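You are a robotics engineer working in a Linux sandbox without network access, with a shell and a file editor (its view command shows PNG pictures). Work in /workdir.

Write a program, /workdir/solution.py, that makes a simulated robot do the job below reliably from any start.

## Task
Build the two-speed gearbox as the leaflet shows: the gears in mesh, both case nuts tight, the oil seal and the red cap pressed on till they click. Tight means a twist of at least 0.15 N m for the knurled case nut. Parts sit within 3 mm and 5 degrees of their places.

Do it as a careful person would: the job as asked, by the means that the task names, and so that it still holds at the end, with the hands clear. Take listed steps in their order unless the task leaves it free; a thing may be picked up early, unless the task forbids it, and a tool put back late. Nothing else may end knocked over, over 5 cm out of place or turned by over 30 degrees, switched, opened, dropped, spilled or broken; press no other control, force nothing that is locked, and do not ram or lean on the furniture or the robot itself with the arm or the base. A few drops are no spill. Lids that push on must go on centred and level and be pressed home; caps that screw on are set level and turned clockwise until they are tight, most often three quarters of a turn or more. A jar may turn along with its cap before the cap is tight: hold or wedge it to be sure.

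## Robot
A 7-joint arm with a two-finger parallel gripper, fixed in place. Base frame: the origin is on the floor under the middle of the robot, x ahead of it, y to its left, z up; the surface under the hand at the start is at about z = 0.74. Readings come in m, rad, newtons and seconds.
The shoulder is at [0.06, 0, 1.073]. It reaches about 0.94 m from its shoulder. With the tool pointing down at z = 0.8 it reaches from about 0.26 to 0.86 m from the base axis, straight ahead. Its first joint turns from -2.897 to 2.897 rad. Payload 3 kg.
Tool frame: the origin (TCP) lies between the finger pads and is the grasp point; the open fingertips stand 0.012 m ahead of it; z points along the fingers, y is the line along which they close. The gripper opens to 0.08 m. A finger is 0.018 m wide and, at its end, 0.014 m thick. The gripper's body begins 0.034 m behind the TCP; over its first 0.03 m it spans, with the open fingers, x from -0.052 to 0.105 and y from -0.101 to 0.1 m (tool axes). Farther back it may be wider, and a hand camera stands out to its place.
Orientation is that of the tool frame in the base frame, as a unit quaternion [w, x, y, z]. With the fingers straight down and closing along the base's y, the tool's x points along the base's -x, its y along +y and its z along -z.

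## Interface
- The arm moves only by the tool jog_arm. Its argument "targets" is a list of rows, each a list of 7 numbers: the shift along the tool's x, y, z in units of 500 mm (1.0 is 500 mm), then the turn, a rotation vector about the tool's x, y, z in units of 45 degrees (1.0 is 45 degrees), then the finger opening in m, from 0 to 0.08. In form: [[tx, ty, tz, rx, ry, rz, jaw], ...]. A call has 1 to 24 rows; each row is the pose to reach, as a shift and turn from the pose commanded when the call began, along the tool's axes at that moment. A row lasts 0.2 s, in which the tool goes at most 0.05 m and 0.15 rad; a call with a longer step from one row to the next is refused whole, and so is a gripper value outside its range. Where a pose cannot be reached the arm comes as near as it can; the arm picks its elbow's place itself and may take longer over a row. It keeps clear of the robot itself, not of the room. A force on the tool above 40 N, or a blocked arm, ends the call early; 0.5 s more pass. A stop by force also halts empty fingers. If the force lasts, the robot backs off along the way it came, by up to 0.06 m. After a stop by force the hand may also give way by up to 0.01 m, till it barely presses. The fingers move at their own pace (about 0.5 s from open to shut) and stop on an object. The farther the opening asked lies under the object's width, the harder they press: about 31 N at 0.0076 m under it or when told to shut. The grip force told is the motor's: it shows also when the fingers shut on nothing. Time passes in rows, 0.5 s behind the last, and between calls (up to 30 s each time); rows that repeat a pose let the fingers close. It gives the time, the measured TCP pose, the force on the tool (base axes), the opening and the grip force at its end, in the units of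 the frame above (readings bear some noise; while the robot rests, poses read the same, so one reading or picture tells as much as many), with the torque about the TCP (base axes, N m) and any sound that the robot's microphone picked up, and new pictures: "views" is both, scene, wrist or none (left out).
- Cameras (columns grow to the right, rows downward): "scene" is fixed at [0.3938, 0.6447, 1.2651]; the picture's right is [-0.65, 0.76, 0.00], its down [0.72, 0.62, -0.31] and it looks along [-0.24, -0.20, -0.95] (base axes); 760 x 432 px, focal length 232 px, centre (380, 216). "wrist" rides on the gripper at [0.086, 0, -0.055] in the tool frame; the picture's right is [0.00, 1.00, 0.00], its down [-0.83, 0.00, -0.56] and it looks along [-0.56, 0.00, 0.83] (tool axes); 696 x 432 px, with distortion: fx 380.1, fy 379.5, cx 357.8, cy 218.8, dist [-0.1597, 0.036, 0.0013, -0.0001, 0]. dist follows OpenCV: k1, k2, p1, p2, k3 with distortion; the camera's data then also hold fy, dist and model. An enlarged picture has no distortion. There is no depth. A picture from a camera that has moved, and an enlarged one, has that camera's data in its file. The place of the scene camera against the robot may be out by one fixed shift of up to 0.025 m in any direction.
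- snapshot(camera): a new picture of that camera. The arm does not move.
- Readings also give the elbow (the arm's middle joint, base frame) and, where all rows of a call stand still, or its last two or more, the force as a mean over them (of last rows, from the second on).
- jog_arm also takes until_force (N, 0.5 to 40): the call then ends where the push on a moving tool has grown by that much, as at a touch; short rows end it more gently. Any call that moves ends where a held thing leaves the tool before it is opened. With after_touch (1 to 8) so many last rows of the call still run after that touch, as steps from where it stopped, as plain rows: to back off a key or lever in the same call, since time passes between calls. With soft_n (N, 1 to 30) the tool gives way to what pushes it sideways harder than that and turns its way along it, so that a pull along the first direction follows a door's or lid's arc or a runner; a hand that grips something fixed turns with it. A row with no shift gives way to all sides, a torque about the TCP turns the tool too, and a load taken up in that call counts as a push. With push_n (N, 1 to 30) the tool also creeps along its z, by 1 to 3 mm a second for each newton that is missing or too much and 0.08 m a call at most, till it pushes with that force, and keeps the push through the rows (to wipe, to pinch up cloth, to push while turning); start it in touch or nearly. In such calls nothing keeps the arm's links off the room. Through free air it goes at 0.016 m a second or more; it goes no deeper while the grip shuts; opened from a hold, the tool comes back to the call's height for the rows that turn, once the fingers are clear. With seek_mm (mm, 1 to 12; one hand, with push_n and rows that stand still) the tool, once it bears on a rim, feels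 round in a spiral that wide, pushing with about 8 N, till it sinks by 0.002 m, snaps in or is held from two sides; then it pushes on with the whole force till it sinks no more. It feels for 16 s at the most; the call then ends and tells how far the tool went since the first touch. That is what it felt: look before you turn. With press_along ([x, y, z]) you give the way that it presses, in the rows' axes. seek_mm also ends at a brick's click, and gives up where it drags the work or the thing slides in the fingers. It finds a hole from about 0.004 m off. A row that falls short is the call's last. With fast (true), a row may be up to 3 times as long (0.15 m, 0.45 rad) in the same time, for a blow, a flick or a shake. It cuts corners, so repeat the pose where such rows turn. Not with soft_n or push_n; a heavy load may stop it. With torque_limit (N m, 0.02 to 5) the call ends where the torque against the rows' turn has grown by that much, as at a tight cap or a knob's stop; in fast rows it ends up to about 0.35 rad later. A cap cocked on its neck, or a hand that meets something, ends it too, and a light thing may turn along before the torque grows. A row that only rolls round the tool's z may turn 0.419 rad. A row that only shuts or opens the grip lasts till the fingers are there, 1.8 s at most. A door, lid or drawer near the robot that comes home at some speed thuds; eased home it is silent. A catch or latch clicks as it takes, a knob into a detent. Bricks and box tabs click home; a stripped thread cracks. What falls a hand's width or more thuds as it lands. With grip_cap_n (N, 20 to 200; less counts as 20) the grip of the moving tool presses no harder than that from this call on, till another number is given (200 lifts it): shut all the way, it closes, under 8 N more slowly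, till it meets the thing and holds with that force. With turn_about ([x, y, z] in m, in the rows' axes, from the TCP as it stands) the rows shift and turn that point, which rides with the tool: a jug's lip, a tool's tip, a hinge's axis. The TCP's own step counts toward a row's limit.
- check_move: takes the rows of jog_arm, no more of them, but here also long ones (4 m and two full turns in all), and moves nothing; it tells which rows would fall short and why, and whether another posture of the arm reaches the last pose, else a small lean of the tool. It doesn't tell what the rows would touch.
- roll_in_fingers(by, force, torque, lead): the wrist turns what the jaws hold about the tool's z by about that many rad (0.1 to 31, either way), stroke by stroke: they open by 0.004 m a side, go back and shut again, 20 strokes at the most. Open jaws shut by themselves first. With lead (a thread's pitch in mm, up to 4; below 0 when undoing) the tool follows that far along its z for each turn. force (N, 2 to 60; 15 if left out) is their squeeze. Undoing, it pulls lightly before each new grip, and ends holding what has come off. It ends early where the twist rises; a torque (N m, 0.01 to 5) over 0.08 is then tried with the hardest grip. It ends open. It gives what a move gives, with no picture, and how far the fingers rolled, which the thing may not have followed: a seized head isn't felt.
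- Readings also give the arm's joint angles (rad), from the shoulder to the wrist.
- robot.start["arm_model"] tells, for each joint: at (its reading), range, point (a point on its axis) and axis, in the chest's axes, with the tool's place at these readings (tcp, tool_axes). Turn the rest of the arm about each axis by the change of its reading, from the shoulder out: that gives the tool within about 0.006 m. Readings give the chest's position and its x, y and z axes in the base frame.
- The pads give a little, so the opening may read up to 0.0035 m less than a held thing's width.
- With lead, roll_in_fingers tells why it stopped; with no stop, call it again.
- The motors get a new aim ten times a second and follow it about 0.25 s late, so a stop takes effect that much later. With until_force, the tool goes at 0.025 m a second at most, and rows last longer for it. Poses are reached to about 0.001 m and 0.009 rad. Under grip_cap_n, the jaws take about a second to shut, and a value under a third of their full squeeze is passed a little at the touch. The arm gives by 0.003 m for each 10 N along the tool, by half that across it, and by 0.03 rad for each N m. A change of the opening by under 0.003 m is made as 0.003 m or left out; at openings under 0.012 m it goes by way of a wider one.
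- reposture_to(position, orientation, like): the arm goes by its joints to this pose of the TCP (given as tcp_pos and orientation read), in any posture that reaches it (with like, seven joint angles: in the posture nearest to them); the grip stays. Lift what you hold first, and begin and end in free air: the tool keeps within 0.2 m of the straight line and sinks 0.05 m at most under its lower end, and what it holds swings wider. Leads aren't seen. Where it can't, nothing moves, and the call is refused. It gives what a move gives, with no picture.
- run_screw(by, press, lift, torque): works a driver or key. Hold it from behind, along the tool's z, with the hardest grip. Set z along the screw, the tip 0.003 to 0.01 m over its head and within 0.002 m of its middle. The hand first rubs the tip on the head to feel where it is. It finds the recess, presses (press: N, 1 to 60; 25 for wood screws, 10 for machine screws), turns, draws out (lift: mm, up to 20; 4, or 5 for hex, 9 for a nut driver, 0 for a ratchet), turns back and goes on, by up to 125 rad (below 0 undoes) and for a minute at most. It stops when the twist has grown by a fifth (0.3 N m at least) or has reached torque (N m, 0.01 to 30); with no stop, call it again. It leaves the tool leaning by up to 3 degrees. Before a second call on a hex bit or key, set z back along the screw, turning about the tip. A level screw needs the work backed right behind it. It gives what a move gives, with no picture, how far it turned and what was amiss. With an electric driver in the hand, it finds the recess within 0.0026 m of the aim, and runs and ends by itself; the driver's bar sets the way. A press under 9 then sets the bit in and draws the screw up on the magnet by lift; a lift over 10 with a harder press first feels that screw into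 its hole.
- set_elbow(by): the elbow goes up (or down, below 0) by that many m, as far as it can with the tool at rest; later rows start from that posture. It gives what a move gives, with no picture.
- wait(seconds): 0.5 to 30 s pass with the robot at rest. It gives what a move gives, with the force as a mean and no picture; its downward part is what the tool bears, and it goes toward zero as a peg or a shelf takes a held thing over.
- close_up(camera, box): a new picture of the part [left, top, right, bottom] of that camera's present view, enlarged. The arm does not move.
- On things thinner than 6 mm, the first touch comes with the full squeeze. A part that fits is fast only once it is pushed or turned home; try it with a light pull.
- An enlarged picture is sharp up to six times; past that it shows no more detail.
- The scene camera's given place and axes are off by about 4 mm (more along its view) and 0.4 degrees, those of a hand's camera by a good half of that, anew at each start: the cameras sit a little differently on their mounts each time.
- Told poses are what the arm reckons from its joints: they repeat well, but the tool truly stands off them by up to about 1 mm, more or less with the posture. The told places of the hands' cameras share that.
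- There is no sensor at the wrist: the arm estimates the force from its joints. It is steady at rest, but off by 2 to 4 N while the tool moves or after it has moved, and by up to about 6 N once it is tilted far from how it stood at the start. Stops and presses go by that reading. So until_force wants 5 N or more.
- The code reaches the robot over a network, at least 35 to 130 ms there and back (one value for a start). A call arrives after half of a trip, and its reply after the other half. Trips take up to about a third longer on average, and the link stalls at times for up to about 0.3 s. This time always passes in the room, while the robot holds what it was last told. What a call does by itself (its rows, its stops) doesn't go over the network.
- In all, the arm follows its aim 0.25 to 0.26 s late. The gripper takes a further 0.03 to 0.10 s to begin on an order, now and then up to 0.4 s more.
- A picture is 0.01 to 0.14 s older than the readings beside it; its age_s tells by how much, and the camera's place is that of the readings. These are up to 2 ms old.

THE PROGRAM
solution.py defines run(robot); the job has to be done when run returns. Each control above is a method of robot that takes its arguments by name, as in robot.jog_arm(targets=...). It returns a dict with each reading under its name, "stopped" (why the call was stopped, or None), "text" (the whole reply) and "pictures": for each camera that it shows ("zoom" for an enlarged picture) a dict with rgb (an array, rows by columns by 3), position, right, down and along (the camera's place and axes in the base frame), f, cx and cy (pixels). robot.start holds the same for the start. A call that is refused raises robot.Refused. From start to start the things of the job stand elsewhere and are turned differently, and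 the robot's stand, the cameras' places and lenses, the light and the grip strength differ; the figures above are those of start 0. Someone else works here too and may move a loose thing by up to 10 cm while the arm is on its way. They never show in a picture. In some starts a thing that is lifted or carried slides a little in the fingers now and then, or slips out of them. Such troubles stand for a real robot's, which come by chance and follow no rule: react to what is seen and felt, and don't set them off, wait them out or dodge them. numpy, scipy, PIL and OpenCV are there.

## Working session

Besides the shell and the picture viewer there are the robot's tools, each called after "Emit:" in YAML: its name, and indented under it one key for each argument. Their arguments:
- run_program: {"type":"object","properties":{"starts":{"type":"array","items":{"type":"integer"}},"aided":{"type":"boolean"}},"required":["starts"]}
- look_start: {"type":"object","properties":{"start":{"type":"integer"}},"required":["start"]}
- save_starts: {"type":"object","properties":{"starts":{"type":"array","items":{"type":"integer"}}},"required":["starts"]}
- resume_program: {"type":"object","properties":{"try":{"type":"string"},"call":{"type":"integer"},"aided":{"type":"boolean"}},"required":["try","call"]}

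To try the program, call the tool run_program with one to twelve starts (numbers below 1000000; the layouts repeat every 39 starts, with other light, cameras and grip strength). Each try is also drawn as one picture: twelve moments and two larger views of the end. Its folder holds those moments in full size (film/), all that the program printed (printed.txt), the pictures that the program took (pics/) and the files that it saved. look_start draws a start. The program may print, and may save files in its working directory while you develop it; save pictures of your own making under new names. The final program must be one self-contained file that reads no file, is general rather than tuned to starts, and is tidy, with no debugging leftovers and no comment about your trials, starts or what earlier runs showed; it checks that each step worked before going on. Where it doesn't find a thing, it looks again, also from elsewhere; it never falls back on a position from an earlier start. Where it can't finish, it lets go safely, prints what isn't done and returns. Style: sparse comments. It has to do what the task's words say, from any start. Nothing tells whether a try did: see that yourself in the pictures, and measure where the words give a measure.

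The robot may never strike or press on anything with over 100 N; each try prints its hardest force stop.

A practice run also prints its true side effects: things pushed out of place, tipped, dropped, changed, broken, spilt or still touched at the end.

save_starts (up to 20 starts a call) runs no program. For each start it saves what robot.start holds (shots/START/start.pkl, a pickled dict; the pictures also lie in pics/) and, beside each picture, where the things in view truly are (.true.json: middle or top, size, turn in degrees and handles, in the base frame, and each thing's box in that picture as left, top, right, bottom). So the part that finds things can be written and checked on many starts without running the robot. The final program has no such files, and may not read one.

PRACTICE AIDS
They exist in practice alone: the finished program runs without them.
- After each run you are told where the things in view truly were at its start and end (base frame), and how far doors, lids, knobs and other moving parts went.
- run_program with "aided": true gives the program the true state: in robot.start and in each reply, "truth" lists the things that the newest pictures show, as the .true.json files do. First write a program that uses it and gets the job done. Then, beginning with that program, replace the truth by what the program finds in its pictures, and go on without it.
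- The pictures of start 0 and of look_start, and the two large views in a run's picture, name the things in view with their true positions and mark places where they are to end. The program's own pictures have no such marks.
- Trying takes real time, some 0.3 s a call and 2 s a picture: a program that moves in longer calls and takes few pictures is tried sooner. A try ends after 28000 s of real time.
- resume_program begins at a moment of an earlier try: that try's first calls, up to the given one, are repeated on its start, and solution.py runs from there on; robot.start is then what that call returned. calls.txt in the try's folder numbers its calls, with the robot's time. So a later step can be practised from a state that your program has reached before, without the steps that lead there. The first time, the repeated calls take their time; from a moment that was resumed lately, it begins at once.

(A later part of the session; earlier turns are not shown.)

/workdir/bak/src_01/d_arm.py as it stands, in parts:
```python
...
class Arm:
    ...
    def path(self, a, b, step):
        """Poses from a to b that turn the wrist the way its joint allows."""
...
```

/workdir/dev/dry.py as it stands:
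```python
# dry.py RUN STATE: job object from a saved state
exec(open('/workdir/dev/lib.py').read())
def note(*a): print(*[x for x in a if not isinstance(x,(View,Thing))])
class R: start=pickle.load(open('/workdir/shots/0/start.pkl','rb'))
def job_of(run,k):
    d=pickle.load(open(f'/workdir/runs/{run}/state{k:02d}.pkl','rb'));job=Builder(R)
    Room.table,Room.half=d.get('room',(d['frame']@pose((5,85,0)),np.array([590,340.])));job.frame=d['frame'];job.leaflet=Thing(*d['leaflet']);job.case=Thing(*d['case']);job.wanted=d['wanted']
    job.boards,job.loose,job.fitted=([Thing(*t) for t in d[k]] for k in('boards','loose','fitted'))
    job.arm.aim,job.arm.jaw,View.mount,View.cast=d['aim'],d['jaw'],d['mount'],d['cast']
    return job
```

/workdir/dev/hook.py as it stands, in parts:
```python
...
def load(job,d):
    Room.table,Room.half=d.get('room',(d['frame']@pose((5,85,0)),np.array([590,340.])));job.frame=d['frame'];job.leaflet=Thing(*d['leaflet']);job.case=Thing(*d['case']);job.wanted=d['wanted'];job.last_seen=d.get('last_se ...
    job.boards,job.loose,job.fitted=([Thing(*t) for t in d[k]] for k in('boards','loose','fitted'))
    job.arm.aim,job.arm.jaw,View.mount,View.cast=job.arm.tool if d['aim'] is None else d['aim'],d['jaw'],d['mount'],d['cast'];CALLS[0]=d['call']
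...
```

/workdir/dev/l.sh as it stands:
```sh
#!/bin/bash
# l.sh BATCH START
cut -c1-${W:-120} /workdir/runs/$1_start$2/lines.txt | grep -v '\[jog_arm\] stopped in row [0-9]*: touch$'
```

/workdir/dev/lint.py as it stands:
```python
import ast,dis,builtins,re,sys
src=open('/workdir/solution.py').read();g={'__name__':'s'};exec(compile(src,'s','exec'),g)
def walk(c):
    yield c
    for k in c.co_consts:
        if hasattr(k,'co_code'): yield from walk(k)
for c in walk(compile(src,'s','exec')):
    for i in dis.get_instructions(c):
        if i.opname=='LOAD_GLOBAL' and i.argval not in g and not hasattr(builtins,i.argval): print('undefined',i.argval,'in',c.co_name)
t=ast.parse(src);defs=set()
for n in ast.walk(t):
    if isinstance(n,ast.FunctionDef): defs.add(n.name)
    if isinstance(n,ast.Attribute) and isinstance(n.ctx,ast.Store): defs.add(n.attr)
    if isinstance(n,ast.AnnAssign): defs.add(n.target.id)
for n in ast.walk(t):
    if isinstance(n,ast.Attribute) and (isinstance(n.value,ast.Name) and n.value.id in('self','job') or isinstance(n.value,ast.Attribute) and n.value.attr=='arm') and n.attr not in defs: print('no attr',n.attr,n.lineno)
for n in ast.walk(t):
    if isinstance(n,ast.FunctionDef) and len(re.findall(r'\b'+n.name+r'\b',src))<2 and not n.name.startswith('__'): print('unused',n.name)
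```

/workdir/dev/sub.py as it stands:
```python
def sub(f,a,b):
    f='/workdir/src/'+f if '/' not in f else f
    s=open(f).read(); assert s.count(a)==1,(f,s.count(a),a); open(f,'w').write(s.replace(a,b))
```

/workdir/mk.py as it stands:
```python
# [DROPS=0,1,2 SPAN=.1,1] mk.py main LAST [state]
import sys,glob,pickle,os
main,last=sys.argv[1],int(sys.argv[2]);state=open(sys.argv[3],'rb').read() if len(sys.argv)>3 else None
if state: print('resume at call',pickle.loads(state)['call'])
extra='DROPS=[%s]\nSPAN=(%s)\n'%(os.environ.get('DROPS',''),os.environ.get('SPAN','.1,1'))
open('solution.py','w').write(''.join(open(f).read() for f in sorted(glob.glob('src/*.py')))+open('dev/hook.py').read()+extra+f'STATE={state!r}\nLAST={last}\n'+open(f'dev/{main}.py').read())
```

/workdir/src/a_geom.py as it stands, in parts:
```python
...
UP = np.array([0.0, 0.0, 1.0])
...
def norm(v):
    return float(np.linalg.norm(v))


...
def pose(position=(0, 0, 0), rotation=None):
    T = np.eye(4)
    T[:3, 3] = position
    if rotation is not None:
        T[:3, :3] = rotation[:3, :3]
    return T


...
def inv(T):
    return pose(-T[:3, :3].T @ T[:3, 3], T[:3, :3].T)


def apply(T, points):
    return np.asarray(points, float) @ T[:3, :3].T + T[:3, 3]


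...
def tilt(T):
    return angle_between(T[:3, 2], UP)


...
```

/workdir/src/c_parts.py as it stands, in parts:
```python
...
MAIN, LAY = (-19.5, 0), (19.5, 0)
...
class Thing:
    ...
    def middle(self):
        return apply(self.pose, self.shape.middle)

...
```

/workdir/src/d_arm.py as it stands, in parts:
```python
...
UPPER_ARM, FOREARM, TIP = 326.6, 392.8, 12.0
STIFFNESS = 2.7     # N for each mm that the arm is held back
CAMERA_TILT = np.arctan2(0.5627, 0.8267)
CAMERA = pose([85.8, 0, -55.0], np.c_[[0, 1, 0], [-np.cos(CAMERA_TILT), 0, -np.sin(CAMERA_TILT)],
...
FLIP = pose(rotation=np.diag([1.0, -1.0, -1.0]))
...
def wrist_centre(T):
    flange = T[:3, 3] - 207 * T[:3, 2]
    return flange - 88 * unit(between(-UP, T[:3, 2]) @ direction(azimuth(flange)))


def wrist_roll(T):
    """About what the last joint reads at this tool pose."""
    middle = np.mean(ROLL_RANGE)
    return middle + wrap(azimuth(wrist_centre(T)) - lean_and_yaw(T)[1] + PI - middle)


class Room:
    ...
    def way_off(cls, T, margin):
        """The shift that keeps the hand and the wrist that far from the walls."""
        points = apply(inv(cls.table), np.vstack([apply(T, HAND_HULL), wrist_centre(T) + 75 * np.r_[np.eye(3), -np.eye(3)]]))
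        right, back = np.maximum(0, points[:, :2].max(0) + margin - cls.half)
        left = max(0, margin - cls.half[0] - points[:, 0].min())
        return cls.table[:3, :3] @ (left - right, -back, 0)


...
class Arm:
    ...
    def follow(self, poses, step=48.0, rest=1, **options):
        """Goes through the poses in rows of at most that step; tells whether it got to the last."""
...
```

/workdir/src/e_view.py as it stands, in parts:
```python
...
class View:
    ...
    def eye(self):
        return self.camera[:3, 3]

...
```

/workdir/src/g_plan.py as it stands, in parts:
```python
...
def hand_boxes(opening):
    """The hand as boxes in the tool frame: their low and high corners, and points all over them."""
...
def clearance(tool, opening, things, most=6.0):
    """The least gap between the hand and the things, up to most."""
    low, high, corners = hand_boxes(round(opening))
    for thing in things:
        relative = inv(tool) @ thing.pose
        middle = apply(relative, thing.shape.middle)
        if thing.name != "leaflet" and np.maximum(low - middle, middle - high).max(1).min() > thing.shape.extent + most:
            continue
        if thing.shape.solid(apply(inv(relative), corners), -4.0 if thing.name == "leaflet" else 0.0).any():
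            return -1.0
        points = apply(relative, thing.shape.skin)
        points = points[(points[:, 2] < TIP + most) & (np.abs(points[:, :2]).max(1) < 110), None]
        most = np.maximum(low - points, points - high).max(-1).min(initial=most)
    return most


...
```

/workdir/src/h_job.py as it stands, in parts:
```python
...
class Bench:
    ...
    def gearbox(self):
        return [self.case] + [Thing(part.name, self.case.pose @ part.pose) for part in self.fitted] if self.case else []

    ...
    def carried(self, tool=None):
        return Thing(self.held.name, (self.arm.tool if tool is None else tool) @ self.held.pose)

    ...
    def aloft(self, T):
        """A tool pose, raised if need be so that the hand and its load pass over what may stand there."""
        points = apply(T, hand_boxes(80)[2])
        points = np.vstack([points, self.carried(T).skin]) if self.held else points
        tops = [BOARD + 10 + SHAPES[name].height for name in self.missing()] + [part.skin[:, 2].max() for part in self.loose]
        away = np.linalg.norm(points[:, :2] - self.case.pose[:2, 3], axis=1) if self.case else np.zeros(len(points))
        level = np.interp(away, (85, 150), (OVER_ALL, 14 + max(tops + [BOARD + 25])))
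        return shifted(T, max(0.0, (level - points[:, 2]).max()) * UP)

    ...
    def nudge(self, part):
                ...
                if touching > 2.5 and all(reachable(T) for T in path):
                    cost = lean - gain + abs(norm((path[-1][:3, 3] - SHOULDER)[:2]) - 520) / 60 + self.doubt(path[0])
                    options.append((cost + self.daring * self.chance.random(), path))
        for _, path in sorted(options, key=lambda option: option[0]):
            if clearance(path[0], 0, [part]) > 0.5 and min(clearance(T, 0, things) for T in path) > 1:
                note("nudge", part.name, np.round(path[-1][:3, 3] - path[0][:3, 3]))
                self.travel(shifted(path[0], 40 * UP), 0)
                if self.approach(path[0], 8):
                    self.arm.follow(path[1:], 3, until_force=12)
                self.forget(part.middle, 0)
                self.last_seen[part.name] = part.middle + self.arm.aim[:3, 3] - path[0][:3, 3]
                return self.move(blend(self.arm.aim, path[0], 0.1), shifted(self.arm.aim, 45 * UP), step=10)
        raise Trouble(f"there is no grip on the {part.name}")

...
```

```bash
cd /workdir; W=120 dev/l.sh 035 18 | sed -n '/^449 TROUBLE/,$p' | grep -v "spot \|inspect#\|nudge dowel\|untwist" | head -30; python3 - <<'E'
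exec(open('/workdir/dev/dry.py').read())
job=job_of('035_start18',12);J=np.load('runs/035_start18/joints.npy');gb=job.gearbox()
for r in J[J[:,0]>364]:
    T=pose(1000*r[8:11],Rotation.from_quat([*r[12:15],r[11]]).as_matrix());w=wrist_centre(T)
    c=[(t.name,round(float(c),1)) for t in gb for c in [clearance(T,0,[t])] if c<2]
    d=norm(w-apply(job.case.pose,(*MAIN,113)))
    if c or d<110: print(int(r[0]),T[:3,3].round(),round(np.degrees(tilt(T@FLIP))),c,round(d),r[1:8].round(1))
E
```

```text
449 TROUBLE the dowel could not be taken
541 TROUBLE the dowel could not be taken
626 TROUBLE the dowel could not be taken
712 TROUBLE the dowel could not be taken
716 case#132  0.67 0.04 -0.17 -0.10 | -0.0 0.0 -0.1
717 fitted#133 dowel 0.00 -28.03 46.20 33.71 | 0.1 0.1 0.2
719 case#134  0.64 0.01 0.25 0.14 | -0.0 -0.0 0.1
720 fitted#135 dowel 0.00 -27.99 46.16 33.68 | 0.0 -0.4 -0.1
722 case#136  0.68 -0.01 -0.14 -0.03 | -0.0 -0.0 -0.0
723 fitted#137 dowel 0.00 -27.88 45.88 38.03 | -0.2 -0.1 0.2
807 TROUBLE the dowel could not be taken
863   [jog_arm] stopped in row 12: the arm was blocked (forearm on something outside); the commanded pose is now the mea
886 TROUBLE the dowel could not be taken
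967 TROUBLE the dowel could not be taken
1022   [jog_arm] stopped in row 12: the arm was blocked (forearm on something outside); the commanded pose is now the me
1043   [jog_arm] stopped in row 12: the arm was blocked (forearm on something outside); the commanded pose is now the me
1044 TROUBLE the dowel could not be taken
1055   [jog_arm] stopped in row 12: the arm was blocked (forearm on something outside); the commanded pose is now the me
1066   [jog_arm] stopped in row 12: the arm was blocked (forearm on something outside); the commanded pose is now the me
1076   [jog_arm] stopped in row 12: the arm was blocked (forearm on something outside); the commanded pose is now the me
1087   [jog_arm] stopped in row 11: the arm was blocked (forearm on something outside); the commanded pose is now the me
1098   [jog_arm] stopped in row 12: the arm was blocked (forearm on something outside); the commanded pose is now the me
1108   [jog_arm] stopped in row 12: the arm was blocked (forearm on something outside); the commanded pose is now the me
1118   [jog_arm] stopped in row 11: the arm was blocked (forearm on something outside); the commanded pose is now the me
1119 TROUBLE the dowel could not be taken
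1195   [jog_arm] stopped in row 11: the arm was blocked (forearm on something outside); the commanded pose is now the me
1196 TROUBLE the dowel could not be taken
1217   [jog_arm] stopped in row 12: the arm was blocked (forearm on something outside); the commanded pose is now the me
1227   [jog_arm] stopped in row 11: the arm was blocked (forearm on something outside); the commanded pose is now the me
1238   [jog_arm] stopped in row 11: the arm was blocked (forearm on something outside); the commanded pose is now the me
805 [ 615. -206.  756.] 17 [] 106 [-0.3  0.7  0.   2.2  0.2 -0.  -3.2]
862 [ 660. -240.  796.] 35 [] 87 [-0.4  0.7 -0.1  2.1 -0.3 -0.3 -2.9]
863 [ 660. -241.  763.] 35 [] 66 [-0.4  0.8 -0.   2.1 -0.1 -0.4 -3. ]
864 [ 661. -240.  808.] 35 [] 96 [-0.4  0.7 -0.   2.2 -0.2 -0.3 -3. ]
874 [ 675. -220.  758.] 17 [] 109 [-0.2  0.8 -0.1  2.   0.4  0.1 -1. ]
884 [ 682. -257.  756.] 17 [] 100 [-0.2  0.8 -0.2  1.9  0.5  0.2 -0.8]
906 [ 681. -250.  810.] 34 [] 94 [-0.1  0.7 -0.1  1.8  1.7 -0.  -0.4]
907 [ 681. -250.  770.] 34 [] 65 [-0.1  0.8 -0.2  1.7  1.9  0.  -0.5]
908 [ 681. -219.  770.] 34 [] 87 [-0.   0.8 -0.2  1.7  2.1  0.  -0.6]
918 [ 681. -250.  810.] 34 [] 94 [-0.4  0.7  0.1  2.1  0.  -0.2 -2. ]
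919 [ 680. -250.  770.] 34 [] 65 [-0.4  0.8  0.   2.   0.  -0.3 -2. ]
920 [ 680. -219.  770.] 34 [] 87 [-0.3  0.8  0.   2.1  0.1 -0.3 -2. ]
929 [ 681. -250.  811.] 34 [] 94 [-0.5  0.7  0.1  2.1  0.3 -0.2 -2.3]
930 [ 681. -251.  770.] 34 [] 64 [-0.5  0.8  0.2  2.   0.3 -0.3 -2.3]
931 [ 681. -218.  770.] 34 [] 87 [-0.4  0.8  0.1  2.1  0.3 -0.3 -2.2]
940 [ 681. -250.  811.] 35 [] 94 [-0.5  0.7  0.3  2.   0.7 -0.2 -2.6]
941 [ 680. -250.  770.] 35 [] 63 [-0.6  0.8  0.3  2.   0.6 -0.3 -2.6]
942 [ 681. -218.  770.] 35 [] 86 [-0.5  0.8  0.3  2.   0.7 -0.4 -2.7]
953 [ 665. -242.  809.] 34 [] 96 [-0.6  0.7  0.1  1.8 -2.  -0.1  0.6]
954 [ 665. -243.  770.] 34 [] 68 [-0.7  0.8  0.2  1.8 -2.1  0.   0.7]
955 [ 688. -220.  770.] 34 [] 87 [-0.6  0.8  0.2  1.7 -2.   0.   0.7]
965 [ 663. -209.  770.] 34 [] 94 [-0.7  0.8  0.2  1.8 -2.2  0.1  0.8]
966 [ 686. -232.  770.] 34 [] 78 [-0.6  0.8  0.1  1.7 -2.  -0.   0.7]
967 [ 686. -232.  815.] 34 [] 107 [-0.4  0.7 -0.1  1.8 -1.8 -0.2  0.6]
968 [ 686. -232.  815.] 34 [] 107 [-0.4  0.7 -0.1  1.8 -1.8 -0.2  0.6]
977 [ 662. -209.  770.] 34 [] 94 [-0.7  0.8  0.2  1.8 -2.2  0.1  0.8]
978 [ 685. -232.  770.] 34 [] 78 [-0.6  0.8  0.1  1.7 -2.  -0.   0.7]
979 [ 685. -232.  815.] 34 [] 107 [-0.4  0.7 -0.1  1.8 -1.7 -0.1  0.5]
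987 [ 681. -250.  811.] 35 [] 95 [-0.4  0.7 -0.   2.1 -0.2 -0.2  1.4]
988 [ 683. -252.  776.] 35 [] 66 [-0.4  0.8 -0.   2.  -0.2 -0.3  1.4]
989 [ 680. -219.  771.] 34 [] 87 [-0.3  0.8 -0.1  2.1 -0.1 -0.3  1.4]
998 [ 680. -250.  811.] 34 [] 94 [-0.4  0.7 -0.1  2.1 -0.4 -0.2  1.5]
999 [ 683. -251.  774.] 35 [] 66 [-0.4  0.8 -0.1  2.  -0.3 -0.3  1.5]
1000 [ 680. -218.  771.] 34 [] 87 [-0.3  0.8 -0.1  2.1 -0.3 -0.3  1.5]
1010 [ 680. -204.  770.] 34 [] 98 [-0.2  0.8 -0.2  2.1 -0.3 -0.3  1.6]
1011 [ 681. -236.  771.] 34 [] 75 [-0.3  0.8 -0.1  2.  -0.4 -0.3  1.6]
1012 [ 680. -236.  815.] 34 [] 105 [-0.3  0.7 -0.1  2.1 -0.4 -0.2  1.6]
1022 [ 683. -206.  778.] 35 [] 99 [-1.   0.9  0.6  1.8 -2.   0.2 -0.3]
1032 [ 662. -209.  768.] 34 [('case', 1.7)] 93 [-0.8  0.8  0.4  1.9 -2.1  0.1  0.6]
1033 [ 687. -233.  772.] 34 [] 78 [-0.8  0.9  0.3  1.8 -1.9  0.1  0.5]
1034 [ 685. -232.  814.] 34 [] 106 [-0.8  0.8  0.3  1.8 -1.7  0.1  0.3]
1042 [ 680. -250.  810.] 34 [] 94 [-0.4  0.7 -0.1  2.1 -0.5 -0.2  1.6]
1043 [ 683. -249.  777.] 35 [] 68 [-0.3  0.8 -0.1  2.  -0.4 -0.3  1.6]
1044 [ 683. -250.  821.] 35 [] 103 [-0.4  0.7 -0.1  2.1 -0.4 -0.2  1.6]
1045 [ 683. -250.  821.] 35 [] 103 [-0.4  0.7 -0.1  2.1 -0.4 -0.2  1.6]
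1054 [ 680. -205.  770.] 34 [] 97 [-0.2  0.8 -0.2  2.1 -0.4 -0.3  1.7]
1055 [ 682. -226.  772.] 34 [] 81 [-0.3  0.8 -0.2  2.  -0.4 -0.3  1.7]
1056 [ 682. -227.  816.] 34 [] 110 [-0.3  0.7 -0.1  2.1 -0.4 -0.2  1.7]
1065 [ 680. -250.  810.] 34 [] 94 [-1.1  0.8  0.6  1.9 -1.8  0.2 -0.6]
1066 [ 685. -253.  783.] 35 [] 71 [-1.   0.9  0.6  1.8 -1.9  0.2 -0.5]
1067 [ 684. -253.  826.] 35 [] 106 [-1.1  0.8  0.6  1.9 -1.8  0.2 -0.6]
1075 [ 680. -250.  810.] 34 [] 95 [-1.   0.8  0.6  1.9 -1.8  0.2 -0.6]
1076 [ 685. -253.  782.] 35 [] 71 [-1.   0.9  0.6  1.8 -1.9  0.2 -0.5]
1077 [ 685. -252.  826.] 35 [] 106 [-1.   0.8  0.6  1.9 -1.7  0.2 -0.6]
1086 [ 680. -250.  810.] 34 [] 95 [-0.4  0.7 -0.1  2.  -0.6 -0.2  1.7]
1087 [ 680. -247.  792.] 34 [] 82 [-0.3  0.8 -0.2  2.  -0.5 -0.3  1.7]
1097 [ 681. -249.  810.] 34 [] 94 [-1.1  0.8  0.6  1.9 -1.8  0.2 -0.6]
1098 [ 684. -253.  782.] 35 [] 70 [-1.   0.9  0.6  1.8 -2.   0.2 -0.5]
1099 [ 684. -253.  825.] 35 [] 105 [-1.1  0.8  0.6  1.9 -1.8  0.2 -0.6]
1107 [ 680. -250.  810.] 34 [] 95 [-1.   0.8  0.6  1.8 -1.8  0.2 -0.6]
1108 [ 685. -252.  781.] 35 [] 71 [-1.   0.9  0.6  1.8 -1.9  0.2 -0.5]
1109 [ 683. -252.  825.] 35 [] 105 [-1.   0.8  0.6  1.9 -1.7  0.2 -0.6]
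1117 [ 680. -249.  810.] 34 [] 95 [-1.   0.8  0.5  1.8 -1.8  0.2 -0.6]
1118 [ 684. -253.  779.] 35 [] 69 [-1.   0.9  0.5  1.8 -1.9  0.2 -0.5]
1119 [ 684. -253.  823.] 35 [] 104 [-1.   0.8  0.5  1.9 -1.7  0.2 -0.6]
1120 [ 684. -253.  822.] 35 [] 102 [-1.   0.8  0.5  1.8 -1.7  0.2 -0.6]
1128 [ 680. -250.  809.] 34 [] 94 [-1.   0.8  0.5  1.8 -1.8  0.1 -0.6]
1129 [ 681. -251.  773.] 35 [] 66 [-1.   0.9  0.5  1.8 -1.9  0.2 -0.4]
1130 [ 680. -218.  770.] 34 [] 87 [-0.9  0.9  0.5  1.8 -2.   0.2 -0.3]
1140 [ 663. -210.  769.] 34 [] 93 [-0.8  0.8  0.4  1.8 -2.1  0.1  0.7]
1141 [ 685. -232.  769.] 34 [] 77 [-0.8  0.9  0.3  1.8 -2.   0.1  0.5]
1142 [ 685. -232.  814.] 34 [] 107 [-0.8  0.7  0.3  1.8 -1.7  0.   0.3]
1150 [ 681. -250.  810.] 34 [] 94 [-0.4  0.7 -0.1  2.1 -0.4 -0.2  1.5]
1151 [ 682. -251.  774.] 35 [] 66 [-0.4  0.8 -0.1  2.  -0.3 -0.3  1.5]
1152 [ 680. -217.  770.] 34 [] 87 [-0.3  0.8 -0.1  2.1 -0.3 -0.3  1.5]
1163 [ 682. -233.  756.] 17 [] 107 [-0.9  0.9  0.5  1.8 -1.   0.3  0.3]
1172 [ 680. -278.  810.] 34 [] 86 [-1.1  0.9  0.6  1.8 -1.7  0.2 -0.7]
1173 [ 681. -278.  770.] 34 [] 52 [-1.1  1.   0.6  1.8 -1.9  0.2 -0.6]
1174 [ 681. -247.  770.] 34 [] 70 [-1.   0.9  0.6  1.8 -1.9  0.3 -0.5]
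1175 [ 680. -247.  815.] 34 [] 102 [-1.1  0.8  0.6  1.9 -1.8  0.2 -0.6]
1183 [ 662. -238.  810.] 34 [] 101 [-0.9  0.8  0.5  1.9 -1.9  0.2  0.4]
1184 [ 663. -238.  769.] 34 [] 75 [-0.9  0.9  0.5  1.8 -2.   0.2  0.5]
1185 [ 685. -260.  769.] 34 [] 61 [-0.9  0.9  0.4  1.7 -1.9  0.1  0.3]
1186 [ 685. -261.  815.] 34 [] 96 [-0.9  0.8  0.4  1.8 -1.7  0.1  0.2]
1194 [ 681. -279.  810.] 34 [] 86 [-0.4  0.7 -0.1  2.  -0.6 -0.2  1.7]
1195 [ 685. -281.  786.] 35 [] 61 [-0.4  0.8 -0.1  1.9 -0.6 -0.3  1.7]
1196 [ 685. -280.  829.] 35 [] 101 [-0.5  0.7 -0.1  2.  -0.6 -0.2  1.7]
1197 [ 685. -280.  828.] 34 [] 102 [-0.5  0.7 -0.   2.  -0.6 -0.2  1.7]
1205 [ 663. -238.  809.] 34 [] 101 [-1.   0.8  0.5  1.9 -1.9  0.2  0.3]
1206 [ 662. -238.  769.] 34 [] 75 [-1.   0.9  0.5  1.9 -2.   0.2  0.4]
1207 [ 684. -260.  770.] 34 [] 63 [-1.   0.9  0.5  1.8 -1.9  0.2  0.3]
1208 [ 685. -260.  814.] 34 [] 97 [-1.   0.8  0.5  1.8 -1.7  0.2  0.2]
1216 [ 680. -279.  810.] 34 [] 87 [-0.4  0.7 -0.1  2.  -0.6 -0.2  1.7]
1217 [ 685. -280.  782.] 35 [] 60 [-0.4  0.8 -0.1  1.9 -0.5 -0.3  1.7]
1218 [ 684. -281.  825.] 35 [] 99 [-0.4  0.7 -0.1  2.  -0.5 -0.2  1.7]
1226 [ 680. -278.  809.] 34 [] 85 [-1.2  0.9  0.7  1.8 -1.8  0.3 -0.7]
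1227 [ 681. -278.  772.] 34 [] 53 [-1.1  1.   0.7  1.8 -1.9  0.3 -0.6]
1228 [ 681. -278.  817.] 34 [] 93 [-1.2  0.9  0.7  1.8 -1.7  0.3 -0.7]
1237 [ 680. -279.  810.] 34 [] 85 [-0.4  0.7 -0.1  2.  -0.7 -0.2  1.8]
1238 [ 685. -281.  788.] 35 [] 63 [-0.4  0.8 -0.2  1.9 -0.6 -0.3  1.8]
1239 [ 685. -281.  830.] 35 [] 101 [-0.4  0.7 -0.1  2.  -0.7 -0.2  1.8]
1247 [ 665. -271.  810.] 34 [] 86 [-1.1  0.8  0.6  1.9 -1.8  0.2  0.2]
1248 [ 666. -271.  770.] 34 [] 53 [-1.1  0.9  0.6  1.8 -2.   0.2  0.3]
1249 [ 688. -249.  770.] 34 [] 71 [-1.   0.9  0.6  1.8 -1.9  0.3  0.3]
1250 [ 688. -248.  815.] 34 [] 103 [-1.   0.8  0.6  1.8 -1.8  0.2  0.2]
1258 [ 666. -271.  810.] 34 [] 87 [-1.1  0.8  0.6  1.9 -1.8  0.2  0.2]
1259 [ 665. -272.  771.] 34 [] 52 [-1.1  0.9  0.6  1.8 -2.   0.2  0.3]
1260 [ 688. -249.  770.] 34 [] 70 [-1.   0.9  0.6  1.8 -1.9  0.2  0.3]
1261 [ 688. -249.  815.] 34 [] 102 [-1.   0.8  0.6  1.8 -1.8  0.2  0.2]
1269 [ 681. -278.  810.] 34 [] 86 [-1.1  0.9  0.7  1.8 -1.8  0.3 -0.7]
1270 [ 680. -280.  772.] 34 [] 53 [-1.1  1.   0.6  1.8 -1.9  0.3 -0.6]
1271 [ 680. -246.  770.] 34 [] 70 [-1.1  1.   0.6  1.8 -2.   0.3 -0.5]
1272 [ 681. -246.  815.] 34 [] 102 [-1.1  0.9  0.7  1.9 -1.8  0.3 -0.6]
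1273 [ 681. -246.  814.] 34 [] 102 [-1.1  0.9  0.7  1.9 -1.8  0.3 -0.6]
1282 [ 680. -278.  810.] 34 [] 86 [-0.4  0.7 -0.1  2.  -0.7 -0.2  1.8]
1283 [ 685. -281.  785.] 35 [] 61 [-0.4  0.8 -0.2  1.9 -0.6 -0.3  1.8]
1284 [ 684. -281.  828.] 35 [] 101 [-0.5  0.7 -0.1  2.  -0.6 -0.2  1.7]
1292 [ 663. -238.  809.] 34 [] 101 [-1.   0.8  0.6  1.9 -1.9  0.2  0.3]
1293 [ 663. -238.  770.] 34 [] 75 [-1.   0.9  0.6  1.9 -2.   0.2  0.4]
1294 [ 684. -261.  769.] 34 [] 62 [-1.   0.9  0.5  1.8 -1.9  0.2  0.3]
1295 [ 685. -261.  814.] 34 [] 97 [-1.   0.8  0.5  1.8 -1.7  0.2  0.1]
1303 [ 663. -238.  810.] 34 [] 101 [-1.   0.8  0.6  1.9 -1.9  0.2  0.3]
1304 [ 662. -239.  770.] 34 [] 74 [-1.   0.9  0.6  1.9 -2.   0.2  0.4]
1305 [ 685. -261.  770.] 34 [] 62 [-1.   0.9  0.5  1.8 -1.9  0.2  0.3]
1306 [ 685. -261.  815.] 34 [] 97 [-1.   0.8  0.5  1.8 -1.7  0.2  0.1]
1314 [ 680. -278.  810.] 34 [] 86 [-0.4  0.7 -0.1  2.  -0.6 -0.2  1.7]
1315 [ 686. -280.  783.] 35 [] 60 [-0.4  0.8 -0.1  1.9 -0.5 -0.3  1.7]
1316 [ 684. -280.  826.] 35 [] 99 [-0.4  0.7 -0.1  2.  -0.6 -0.2  1.7]
1324 [ 664. -270.  810.] 34 [] 87 [-1.1  0.8  0.5  1.9 -1.8  0.2  0.2]
1325 [ 665. -271.  770.] 34 [] 53 [-1.1  0.9  0.6  1.8 -1.9  0.2  0.3]
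1326 [ 688. -249.  770.] 34 [] 71 [-1.   0.9  0.6  1.8 -1.9  0.2  0.3]
1327 [ 688. -248.  814.] 34 [] 103 [-1.   0.8  0.6  1.8 -1.7  0.2  0.2]
1335 [ 665. -271.  810.] 34 [] 86 [-1.   0.8  0.5  1.9 -1.8  0.2  0.2]
1336 [ 665. -270.  770.] 34 [] 53 [-1.   0.9  0.5  1.8 -2.   0.2  0.3]
1337 [ 688. -249.  771.] 34 [] 71 [-1.   0.9  0.5  1.8 -1.9  0.2  0.3]
1338 [ 688. -248.  814.] 34 [] 102 [-1.   0.8  0.6  1.8 -1.8  0.2  0.2]
1346 [ 665. -271.  810.] 34 [] 86 [-1.   0.8  0.5  1.9 -1.8  0.2  0.2]
1347 [ 665. -271.  770.] 34 [] 53 [-1.   0.9  0.5  1.8 -2.   0.2  0.3]
1348 [ 688. -249.  771.] 34 [] 71 [-1.   0.9  0.5  1.8 -1.9  0.2  0.3]
1349 [ 688. -248.  815.] 34 [] 103 [-1.   0.8  0.5  1.8 -1.7  0.2  0.2]
1350 [ 688. -248.  815.] 34 [] 103 [-1.   0.8  0.5  1.8 -1.7  0.2  0.2]
1358 [ 663. -238.  810.] 34 [] 101 [-1.   0.8  0.5  1.9 -1.9  0.2  0.3]
1359 [ 663. -239.  769.] 34 [] 74 [-1.   0.9  0.5  1.8 -2.   0.2  0.4]
1360 [ 685. -261.  770.] 34 [] 62 [-1.   0.9  0.5  1.8 -1.9  0.2  0.3]
1361 [ 685. -261.  814.] 34 [] 96 [-1.   0.8  0.5  1.8 -1.7  0.2  0.2]
1369 [ 672. -276.  809.] 34 [] 84 [-1.1  0.8  0.6  1.8 -1.8  0.2 -0.2]
1370 [ 672. -276.  770.] 34 [('case', 1.2)] 50 [-1.   0.9  0.5  1.8 -1.9  0.2 -0.1]
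1371 [ 684. -247.  770.] 34 [] 70 [-1.   0.9  0.6  1.8 -1.9  0.2 -0.1]
1372 [ 684. -247.  815.] 34 [] 102 [-1.   0.8  0.6  1.9 -1.8  0.2 -0.2]
1380 [ 663. -238.  810.] 34 [] 101 [-1.   0.8  0.5  1.9 -1.9  0.2  0.4]
1381 [ 663. -239.  770.] 34 [] 74 [-1.   0.9  0.5  1.8 -2.   0.2  0.5]
1382 [ 686. -261.  770.] 34 [] 62 [-0.9  0.9  0.5  1.7 -1.9  0.2  0.3]
1383 [ 686. -262.  815.] 34 [] 97 [-0.9  0.8  0.5  1.8 -1.7  0.1  0.2]
1391 [ 680. -278.  809.] 34 [] 85 [-1.1  0.9  0.6  1.8 -1.7  0.2 -0.7]
1392 [ 681. -279.  770.] 34 [] 52 [-1.   1.   0.6  1.7 -1.9  0.2 -0.6]
1393 [ 680. -246.  770.] 34 [] 70 [-1.   0.9  0.6  1.8 -1.9  0.2 -0.5]
1394 [ 680. -247.  814.] 34 [] 101 [-1.1  0.8  0.6  1.9 -1.8  0.2 -0.6]
1402 [ 681. -233.  809.] 34 [] 104 [-1.   0.8  0.6  1.9 -1.8  0.2 -0.5]
1403 [ 684. -235.  780.] 35 [] 83 [-1.   0.9  0.6  1.8 -2.   0.2 -0.4]
1412 [ 680. -233.  809.] 34 [] 104 [-1.   0.8  0.5  1.9 -1.8  0.2 -0.5]
1413 [ 686. -235.  779.] 35 [] 82 [-0.9  0.9  0.5  1.8 -2.   0.2 -0.4]
1422 [ 662. -238.  809.] 34 [] 101 [-0.8  0.7  0.3  1.9 -1.9  0.1  0.5]
1423 [ 663. -238.  770.] 34 [] 74 [-0.8  0.8  0.3  1.8 -2.1  0.1  0.6]
1424 [ 684. -260.  769.] 34 [] 62 [-0.8  0.9  0.3  1.7 -1.9  0.1  0.4]
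1425 [ 685. -260.  814.] 34 [] 96 [-0.8  0.8  0.2  1.8 -1.6  0.   0.2]
1426 [ 685. -260.  813.] 34 [] 96 [-0.8  0.8  0.2  1.8 -1.6  0.   0.2]
1434 [ 681. -278.  809.] 34 [] 86 [-0.4  0.7 -0.1  2.  -0.4 -0.2  1.5]
1435 [ 684. -280.  778.] 35 [] 56 [-0.4  0.8 -0.1  2.  -0.4 -0.3  1.5]
1436 [ 686. -281.  779.] 35 [] 57 [-0.4  0.8 -0.1  2.  -0.4 -0.3  1.5]
1437 [ 684. -280.  823.] 35 [] 96 [-0.4  0.7 -0.   2.  -0.4 -0.2  1.5]
1445 [ 680. -233.  809.] 34 [] 104 [-0.2  0.7 -0.2  2.1 -0.6 -0.3  1.8]
1446 [ 681. -228.  790.] 35 [] 93 [-0.2  0.8 -0.3  2.  -0.5 -0.3  1.8]
1455 [ 665. -271.  810.] 35 [] 85 [-1.   0.8  0.5  1.9 -1.8  0.1  0.3]
1456 [ 666. -271.  770.] 35 [] 52 [-1.   0.9  0.5  1.8 -2.   0.1  0.4]
1457 [ 688. -249.  771.] 35 [] 70 [-0.9  0.9  0.5  1.8 -1.9  0.2  0.4]
1458 [ 688. -249.  815.] 35 [] 101 [-0.9  0.8  0.5  1.8 -1.7  0.2  0.2]
1466 [ 681. -278.  810.] 34 [] 85 [-0.4  0.7 -0.1  2.  -0.7 -0.2  1.8]
1467 [ 685. -280.  787.] 35 [] 62 [-0.4  0.8 -0.2  1.9 -0.6 -0.3  1.8]
1468 [ 685. -280.  830.] 35 [] 102 [-0.5  0.7 -0.1  2.  -0.7 -0.2  1.7]
1476 [ 680. -279.  810.] 34 [] 86 [-0.4  0.7 -0.1  2.  -0.7 -0.2  1.8]
1477 [ 684. -280.  786.] 35 [] 62 [-0.4  0.8 -0.2  1.9 -0.6 -0.3  1.8]
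1478 [ 684. -280.  829.] 35 [] 101 [-0.4  0.7 -0.1  2.  -0.7 -0.2  1.8]
1486 [ 681. -279.  810.] 34 [] 86 [-1.2  0.9  0.7  1.8 -1.8  0.3 -0.7]
1487 [ 684. -280.  780.] 35 [] 58 [-1.1  1.   0.7  1.8 -1.9  0.3 -0.6]
1488 [ 684. -279.  823.] 35 [] 97 [-1.2  0.9  0.7  1.8 -1.8  0.3 -0.7]
1497 [ 680. -279.  810.] 34 [] 86 [-0.4  0.7 -0.1  2.  -0.7 -0.2  1.8]
1498 [ 685. -280.  785.] 35 [] 62 [-0.4  0.8 -0.2  1.9 -0.6 -0.3  1.8]
1499 [ 684. -280.  828.] 35 [] 101 [-0.4  0.7 -0.1  2.  -0.7 -0.2  1.8]
1500 [ 685. -280.  827.] 35 [] 100 [-0.4  0.7 -0.1  2.  -0.7 -0.2  1.8]
1508 [ 665. -271.  809.] 34 [] 85 [-1.   0.8  0.5  1.9 -1.8  0.2  0.2]
1509 [ 666. -272.  770.] 34 [] 51 [-1.   0.9  0.5  1.8 -2.   0.2  0.3]
1510 [ 688. -249.  770.] 34 [] 70 [-1.   0.9  0.5  1.8 -1.9  0.2  0.3]
1511 [ 688. -248.  814.] 34 [] 101 [-1.   0.8  0.5  1.8 -1.8  0.2  0.2]
1519 [ 681. -279.  810.] 34 [] 85 [-1.1  0.9  0.6  1.8 -1.8  0.2 -0.7]
1520 [ 680. -279.  771.] 34 [] 51 [-1.1  1.   0.6  1.8 -1.9  0.2 -0.6]
1521 [ 680. -246.  770.] 34 [] 70 [-1.1  1.   0.6  1.8 -2.   0.3 -0.5]
1522 [ 680. -246.  815.] 34 [] 102 [-1.1  0.8  0.7  1.9 -1.8  0.3 -0.6]
1531 [ 680. -278.  810.] 34 [] 86 [-0.4  0.7 -0.1  2.  -0.6 -0.2  1.7]
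1532 [ 687. -279.  788.] 35 [] 64 [-0.4  0.8 -0.1  2.  -0.5 -0.3  1.7]
1533 [ 686. -279.  831.] 35 [] 103 [-0.5  0.7 -0.1  2.  -0.5 -0.2  1.6]
1541 [ 680. -278.  810.] 34 [] 87 [-1.2  0.9  0.7  1.8 -1.8  0.3 -0.7]
1542 [ 681. -278.  772.] 34 [] 53 [-1.1  1.   0.7  1.8 -1.9  0.3 -0.6]
1543 [ 680. -246.  769.] 34 [] 70 [-1.1  1.   0.7  1.8 -2.   0.3 -0.5]
1544 [ 680. -246.  814.] 34 [] 102 [-1.1  0.9  0.7  1.9 -1.8  0.3 -0.6]
1552 [ 665. -271.  809.] 34 [] 86 [-1.1  0.8  0.6  1.9 -1.8  0.2  0.2]
1553 [ 665. -271.  769.] 34 [] 53 [-1.1  0.9  0.6  1.8 -1.9  0.2  0.3]
1554 [ 687. -249.  770.] 34 [] 71 [-1.   0.9  0.6  1.8 -1.9  0.2  0.3]
1555 [ 688. -249.  814.] 34 [] 102 [-1.   0.8  0.6  1.8 -1.7  0.2  0.2]
1563 [ 680. -279.  810.] 34 [] 86 [-0.4  0.7 -0.1  2.  -0.8 -0.2  1.9]
1564 [ 684. -272.  807.] 35 [] 84 [-0.4  0.7 -0.2  2.  -0.8 -0.2  1.9]
1573 [ 680. -234.  810.] 35 [] 104 [-0.2  0.7 -0.3  2.  -0.7 -0.3  2. ]
1574 [ 681. -234.  773.] 35 [] 79 [-0.2  0.8 -0.2  2.  -0.4 -0.3  1.6]
1575 [ 682. -229.  784.] 35 [] 88 [-0.2  0.8 -0.2  2.1 -0.4 -0.3  1.6]
1585 [ 665. -271.  810.] 34 [] 86 [-0.9  0.8  0.4  1.8 -1.8  0.1  0.3]
1586 [ 665. -270.  770.] 34 [] 52 [-0.9  0.9  0.4  1.8 -2.   0.1  0.4]
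1587 [ 688. -248.  770.] 34 [] 70 [-0.9  0.9  0.4  1.8 -1.9  0.2  0.4]
1588 [ 688. -249.  814.] 34 [] 101 [-0.9  0.8  0.4  1.8 -1.7  0.1  0.2]
1596 [ 680. -279.  810.] 34 [] 84 [-1.   0.8  0.5  1.8 -1.7  0.2 -0.7]
1597 [ 681. -278.  770.] 34 [] 51 [-1.   0.9  0.5  1.7 -1.9  0.2 -0.5]
1598 [ 680. -247.  770.] 34 [] 69 [-1.   0.9  0.5  1.8 -2.   0.2 -0.4]
1599 [ 681. -246.  815.] 34 [] 101 [-1.   0.8  0.5  1.9 -1.8  0.2 -0.6]
1607 [ 680. -279.  809.] 34 [] 84 [-1.   0.8  0.5  1.8 -1.7  0.1 -0.6]
1608 [ 681. -279.  770.] 34 [] 51 [-1.   0.9  0.5  1.7 -1.9  0.2 -0.5]
1609 [ 681. -246.  770.] 34 [] 70 [-0.9  0.9  0.5  1.8 -2.   0.2 -0.4]
1610 [ 681. -247.  815.] 34 [] 102 [-0.9  0.8  0.5  1.9 -1.8  0.2 -0.5]
1618 [ 666. -272.  810.] 34 [] 85 [-0.7  0.7  0.1  1.8 -1.8 -0.   0.4]
1619 [ 665. -271.  770.] 34 [] 53 [-0.8  0.8  0.2  1.7 -2.   0.   0.6]
1620 [ 688. -249.  770.] 34 [] 70 [-0.7  0.9  0.2  1.7 -1.9  0.   0.5]
1621 [ 688. -249.  814.] 34 [] 101 [-0.7  0.7  0.2  1.8 -1.7  0.   0.3]
1629 [ 666. -271.  810.] 34 [] 86 [-0.6  0.7  0.1  1.8 -1.8 -0.1  0.4]
1630 [ 666. -271.  770.] 34 [] 53 [-0.7  0.8  0.2  1.7 -2.   0.   0.6]
1631 [ 688. -248.  770.] 34 [] 71 [-0.7  0.9  0.2  1.7 -1.9  0.   0.5]
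1632 [ 688. -248.  816.] 34 [] 103 [-0.6  0.7  0.1  1.8 -1.6 -0.   0.3]
1640 [ 663. -239.  810.] 34 [] 101 [-0.7  0.7  0.2  1.9 -1.9  0.   0.6]
1641 [ 663. -240.  770.] 34 [] 74 [-0.7  0.8  0.2  1.8 -2.1  0.1  0.7]
1642 [ 686. -261.  770.] 34 [] 62 [-0.7  0.9  0.1  1.7 -1.9 -0.   0.5]
1643 [ 685. -262.  814.] 34 [] 96 [-0.6  0.7  0.1  1.8 -1.6 -0.1  0.2]
1651 [ 665. -272.  810.] 34 [] 86 [-0.6  0.7  0.   1.8 -1.8 -0.1  0.5]
1652 [ 665. -271.  770.] 34 [] 52 [-0.7  0.8  0.2  1.7 -2.  -0.   0.6]
1653 [ 688. -249.  770.] 34 [] 70 [-0.6  0.9  0.1  1.7 -1.9 -0.   0.5]
1654 [ 688. -249.  815.] 34 [] 102 [-0.6  0.7  0.   1.8 -1.6 -0.1  0.3]
1655 [ 688. -249.  815.] 34 [] 102 [-0.6  0.7  0.   1.8 -1.6 -0.1  0.3]
```

View /workdir/runs/035_start18/film.png

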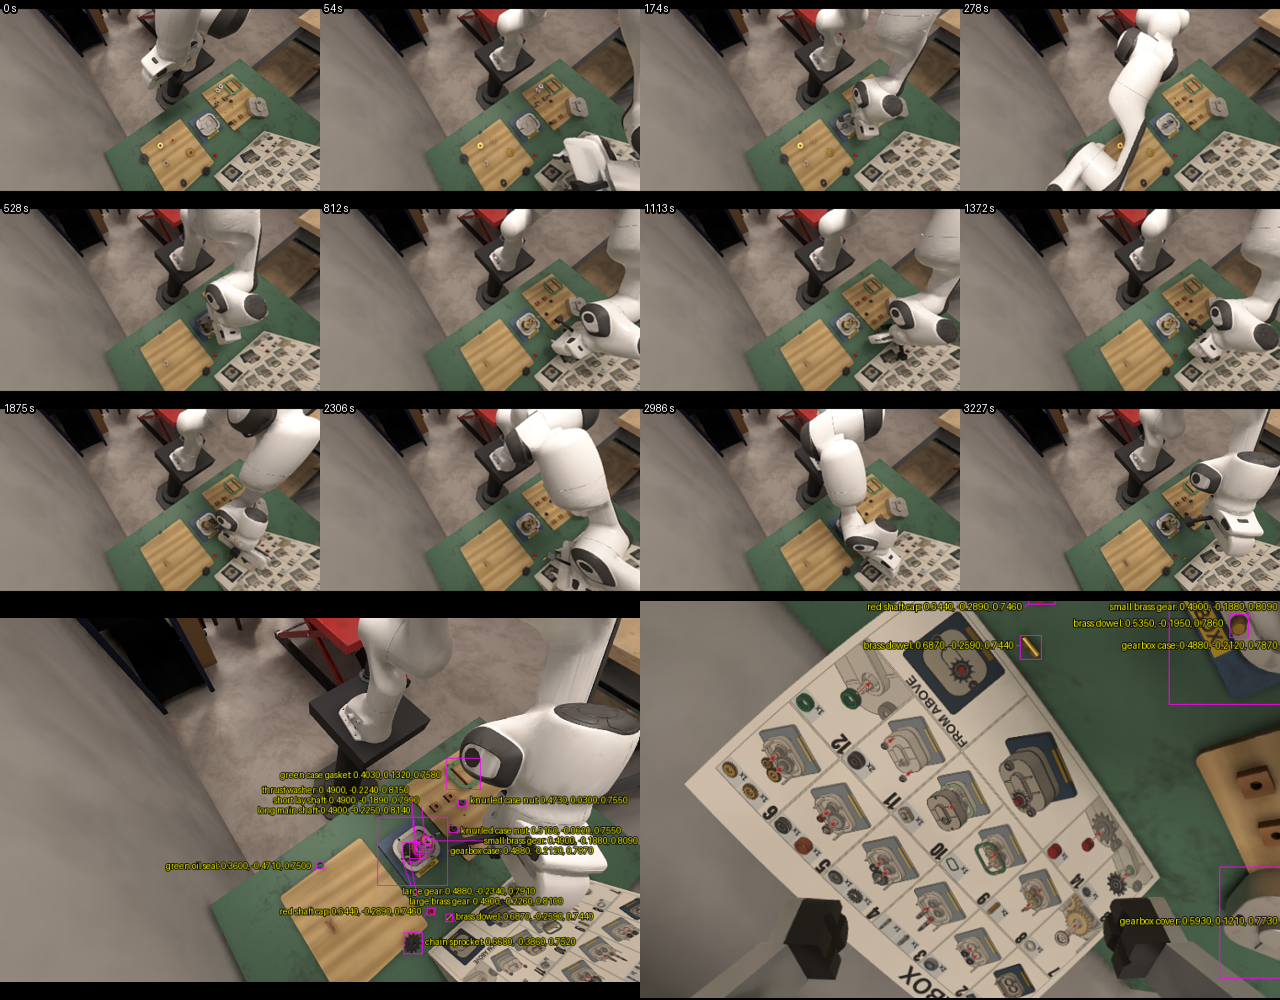

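```bash
cd /workdir; python3 - <<'E'
exec(open('dev/sub.py').read())
sub('g_plan.py','''    """The least gap between the hand and the things, up to most."""
    low, high, corners = hand_boxes(round(opening))
    for thing in things:
        relative = inv(tool) @ thing.pose
''','''    """The least gap between the hand or the wrist and the things, up to most."""
    low, high, corners = hand_boxes(round(opening))
    wrist = wrist_centre(tool) - WRIST_DEPTH * UP
    for thing in things:
        if thing.middle[2] + thing.shape.extent > wrist[2]:
            way = thing.skin - wrist
            most = np.maximum(np.hypot(way[:, 0], way[:, 1]) - WRIST_RADIUS, -way[:, 2]).min(initial=most)
        relative = inv(tool) @ thing.pose
''')
sub('d_arm.py','''STIFFNESS = 2.7     # N for each mm that the arm is held back
''','''WRIST_RADIUS, WRIST_DEPTH = 115.0, 72.0
''')
sub('d_arm.py','''def wrist_roll(T):''','''def wrist_hull(T):
    return wrist_centre(T) + WRIST_RADIUS * np.array([(1, 0, 0), (0, 1, 0), (-1, 0, 0), (0, -1, 0), (0, 0, 0)]) - WRIST_DEPTH * UP


def wrist_roll(T):''')
sub('d_arm.py','wrist_centre(T) + 75 * np.r_[np.eye(3), -np.eye(3)]]','wrist_hull(T)]')
sub('h_job.py','points = apply(T, hand_boxes(80)[2])\n        points = np.vstack([points, self.carried(T).skin]) if self.held else points\n','points = np.vstack([apply(T, hand_boxes(80)[2]), wrist_hull(T)] + ([self.carried(T).skin] if self.held else []))\n')
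sub('h_job.py','''                    self.arm.follow(path[1:], 3, until_force=12)
''','''                    self.arm.follow(path[1:], 3, until_force=12)
                else:
                    self.unreached.append(path[0])
''')
E
grep -c STIFFNESS src/*.py | grep -v ":0"; python3 dev/t_lying.py | grep -c "lean 0\."; python3 mk.py main1 20; python3 dev/lint.py
```

```text
6
no attr NORMALS 129
unused run
```

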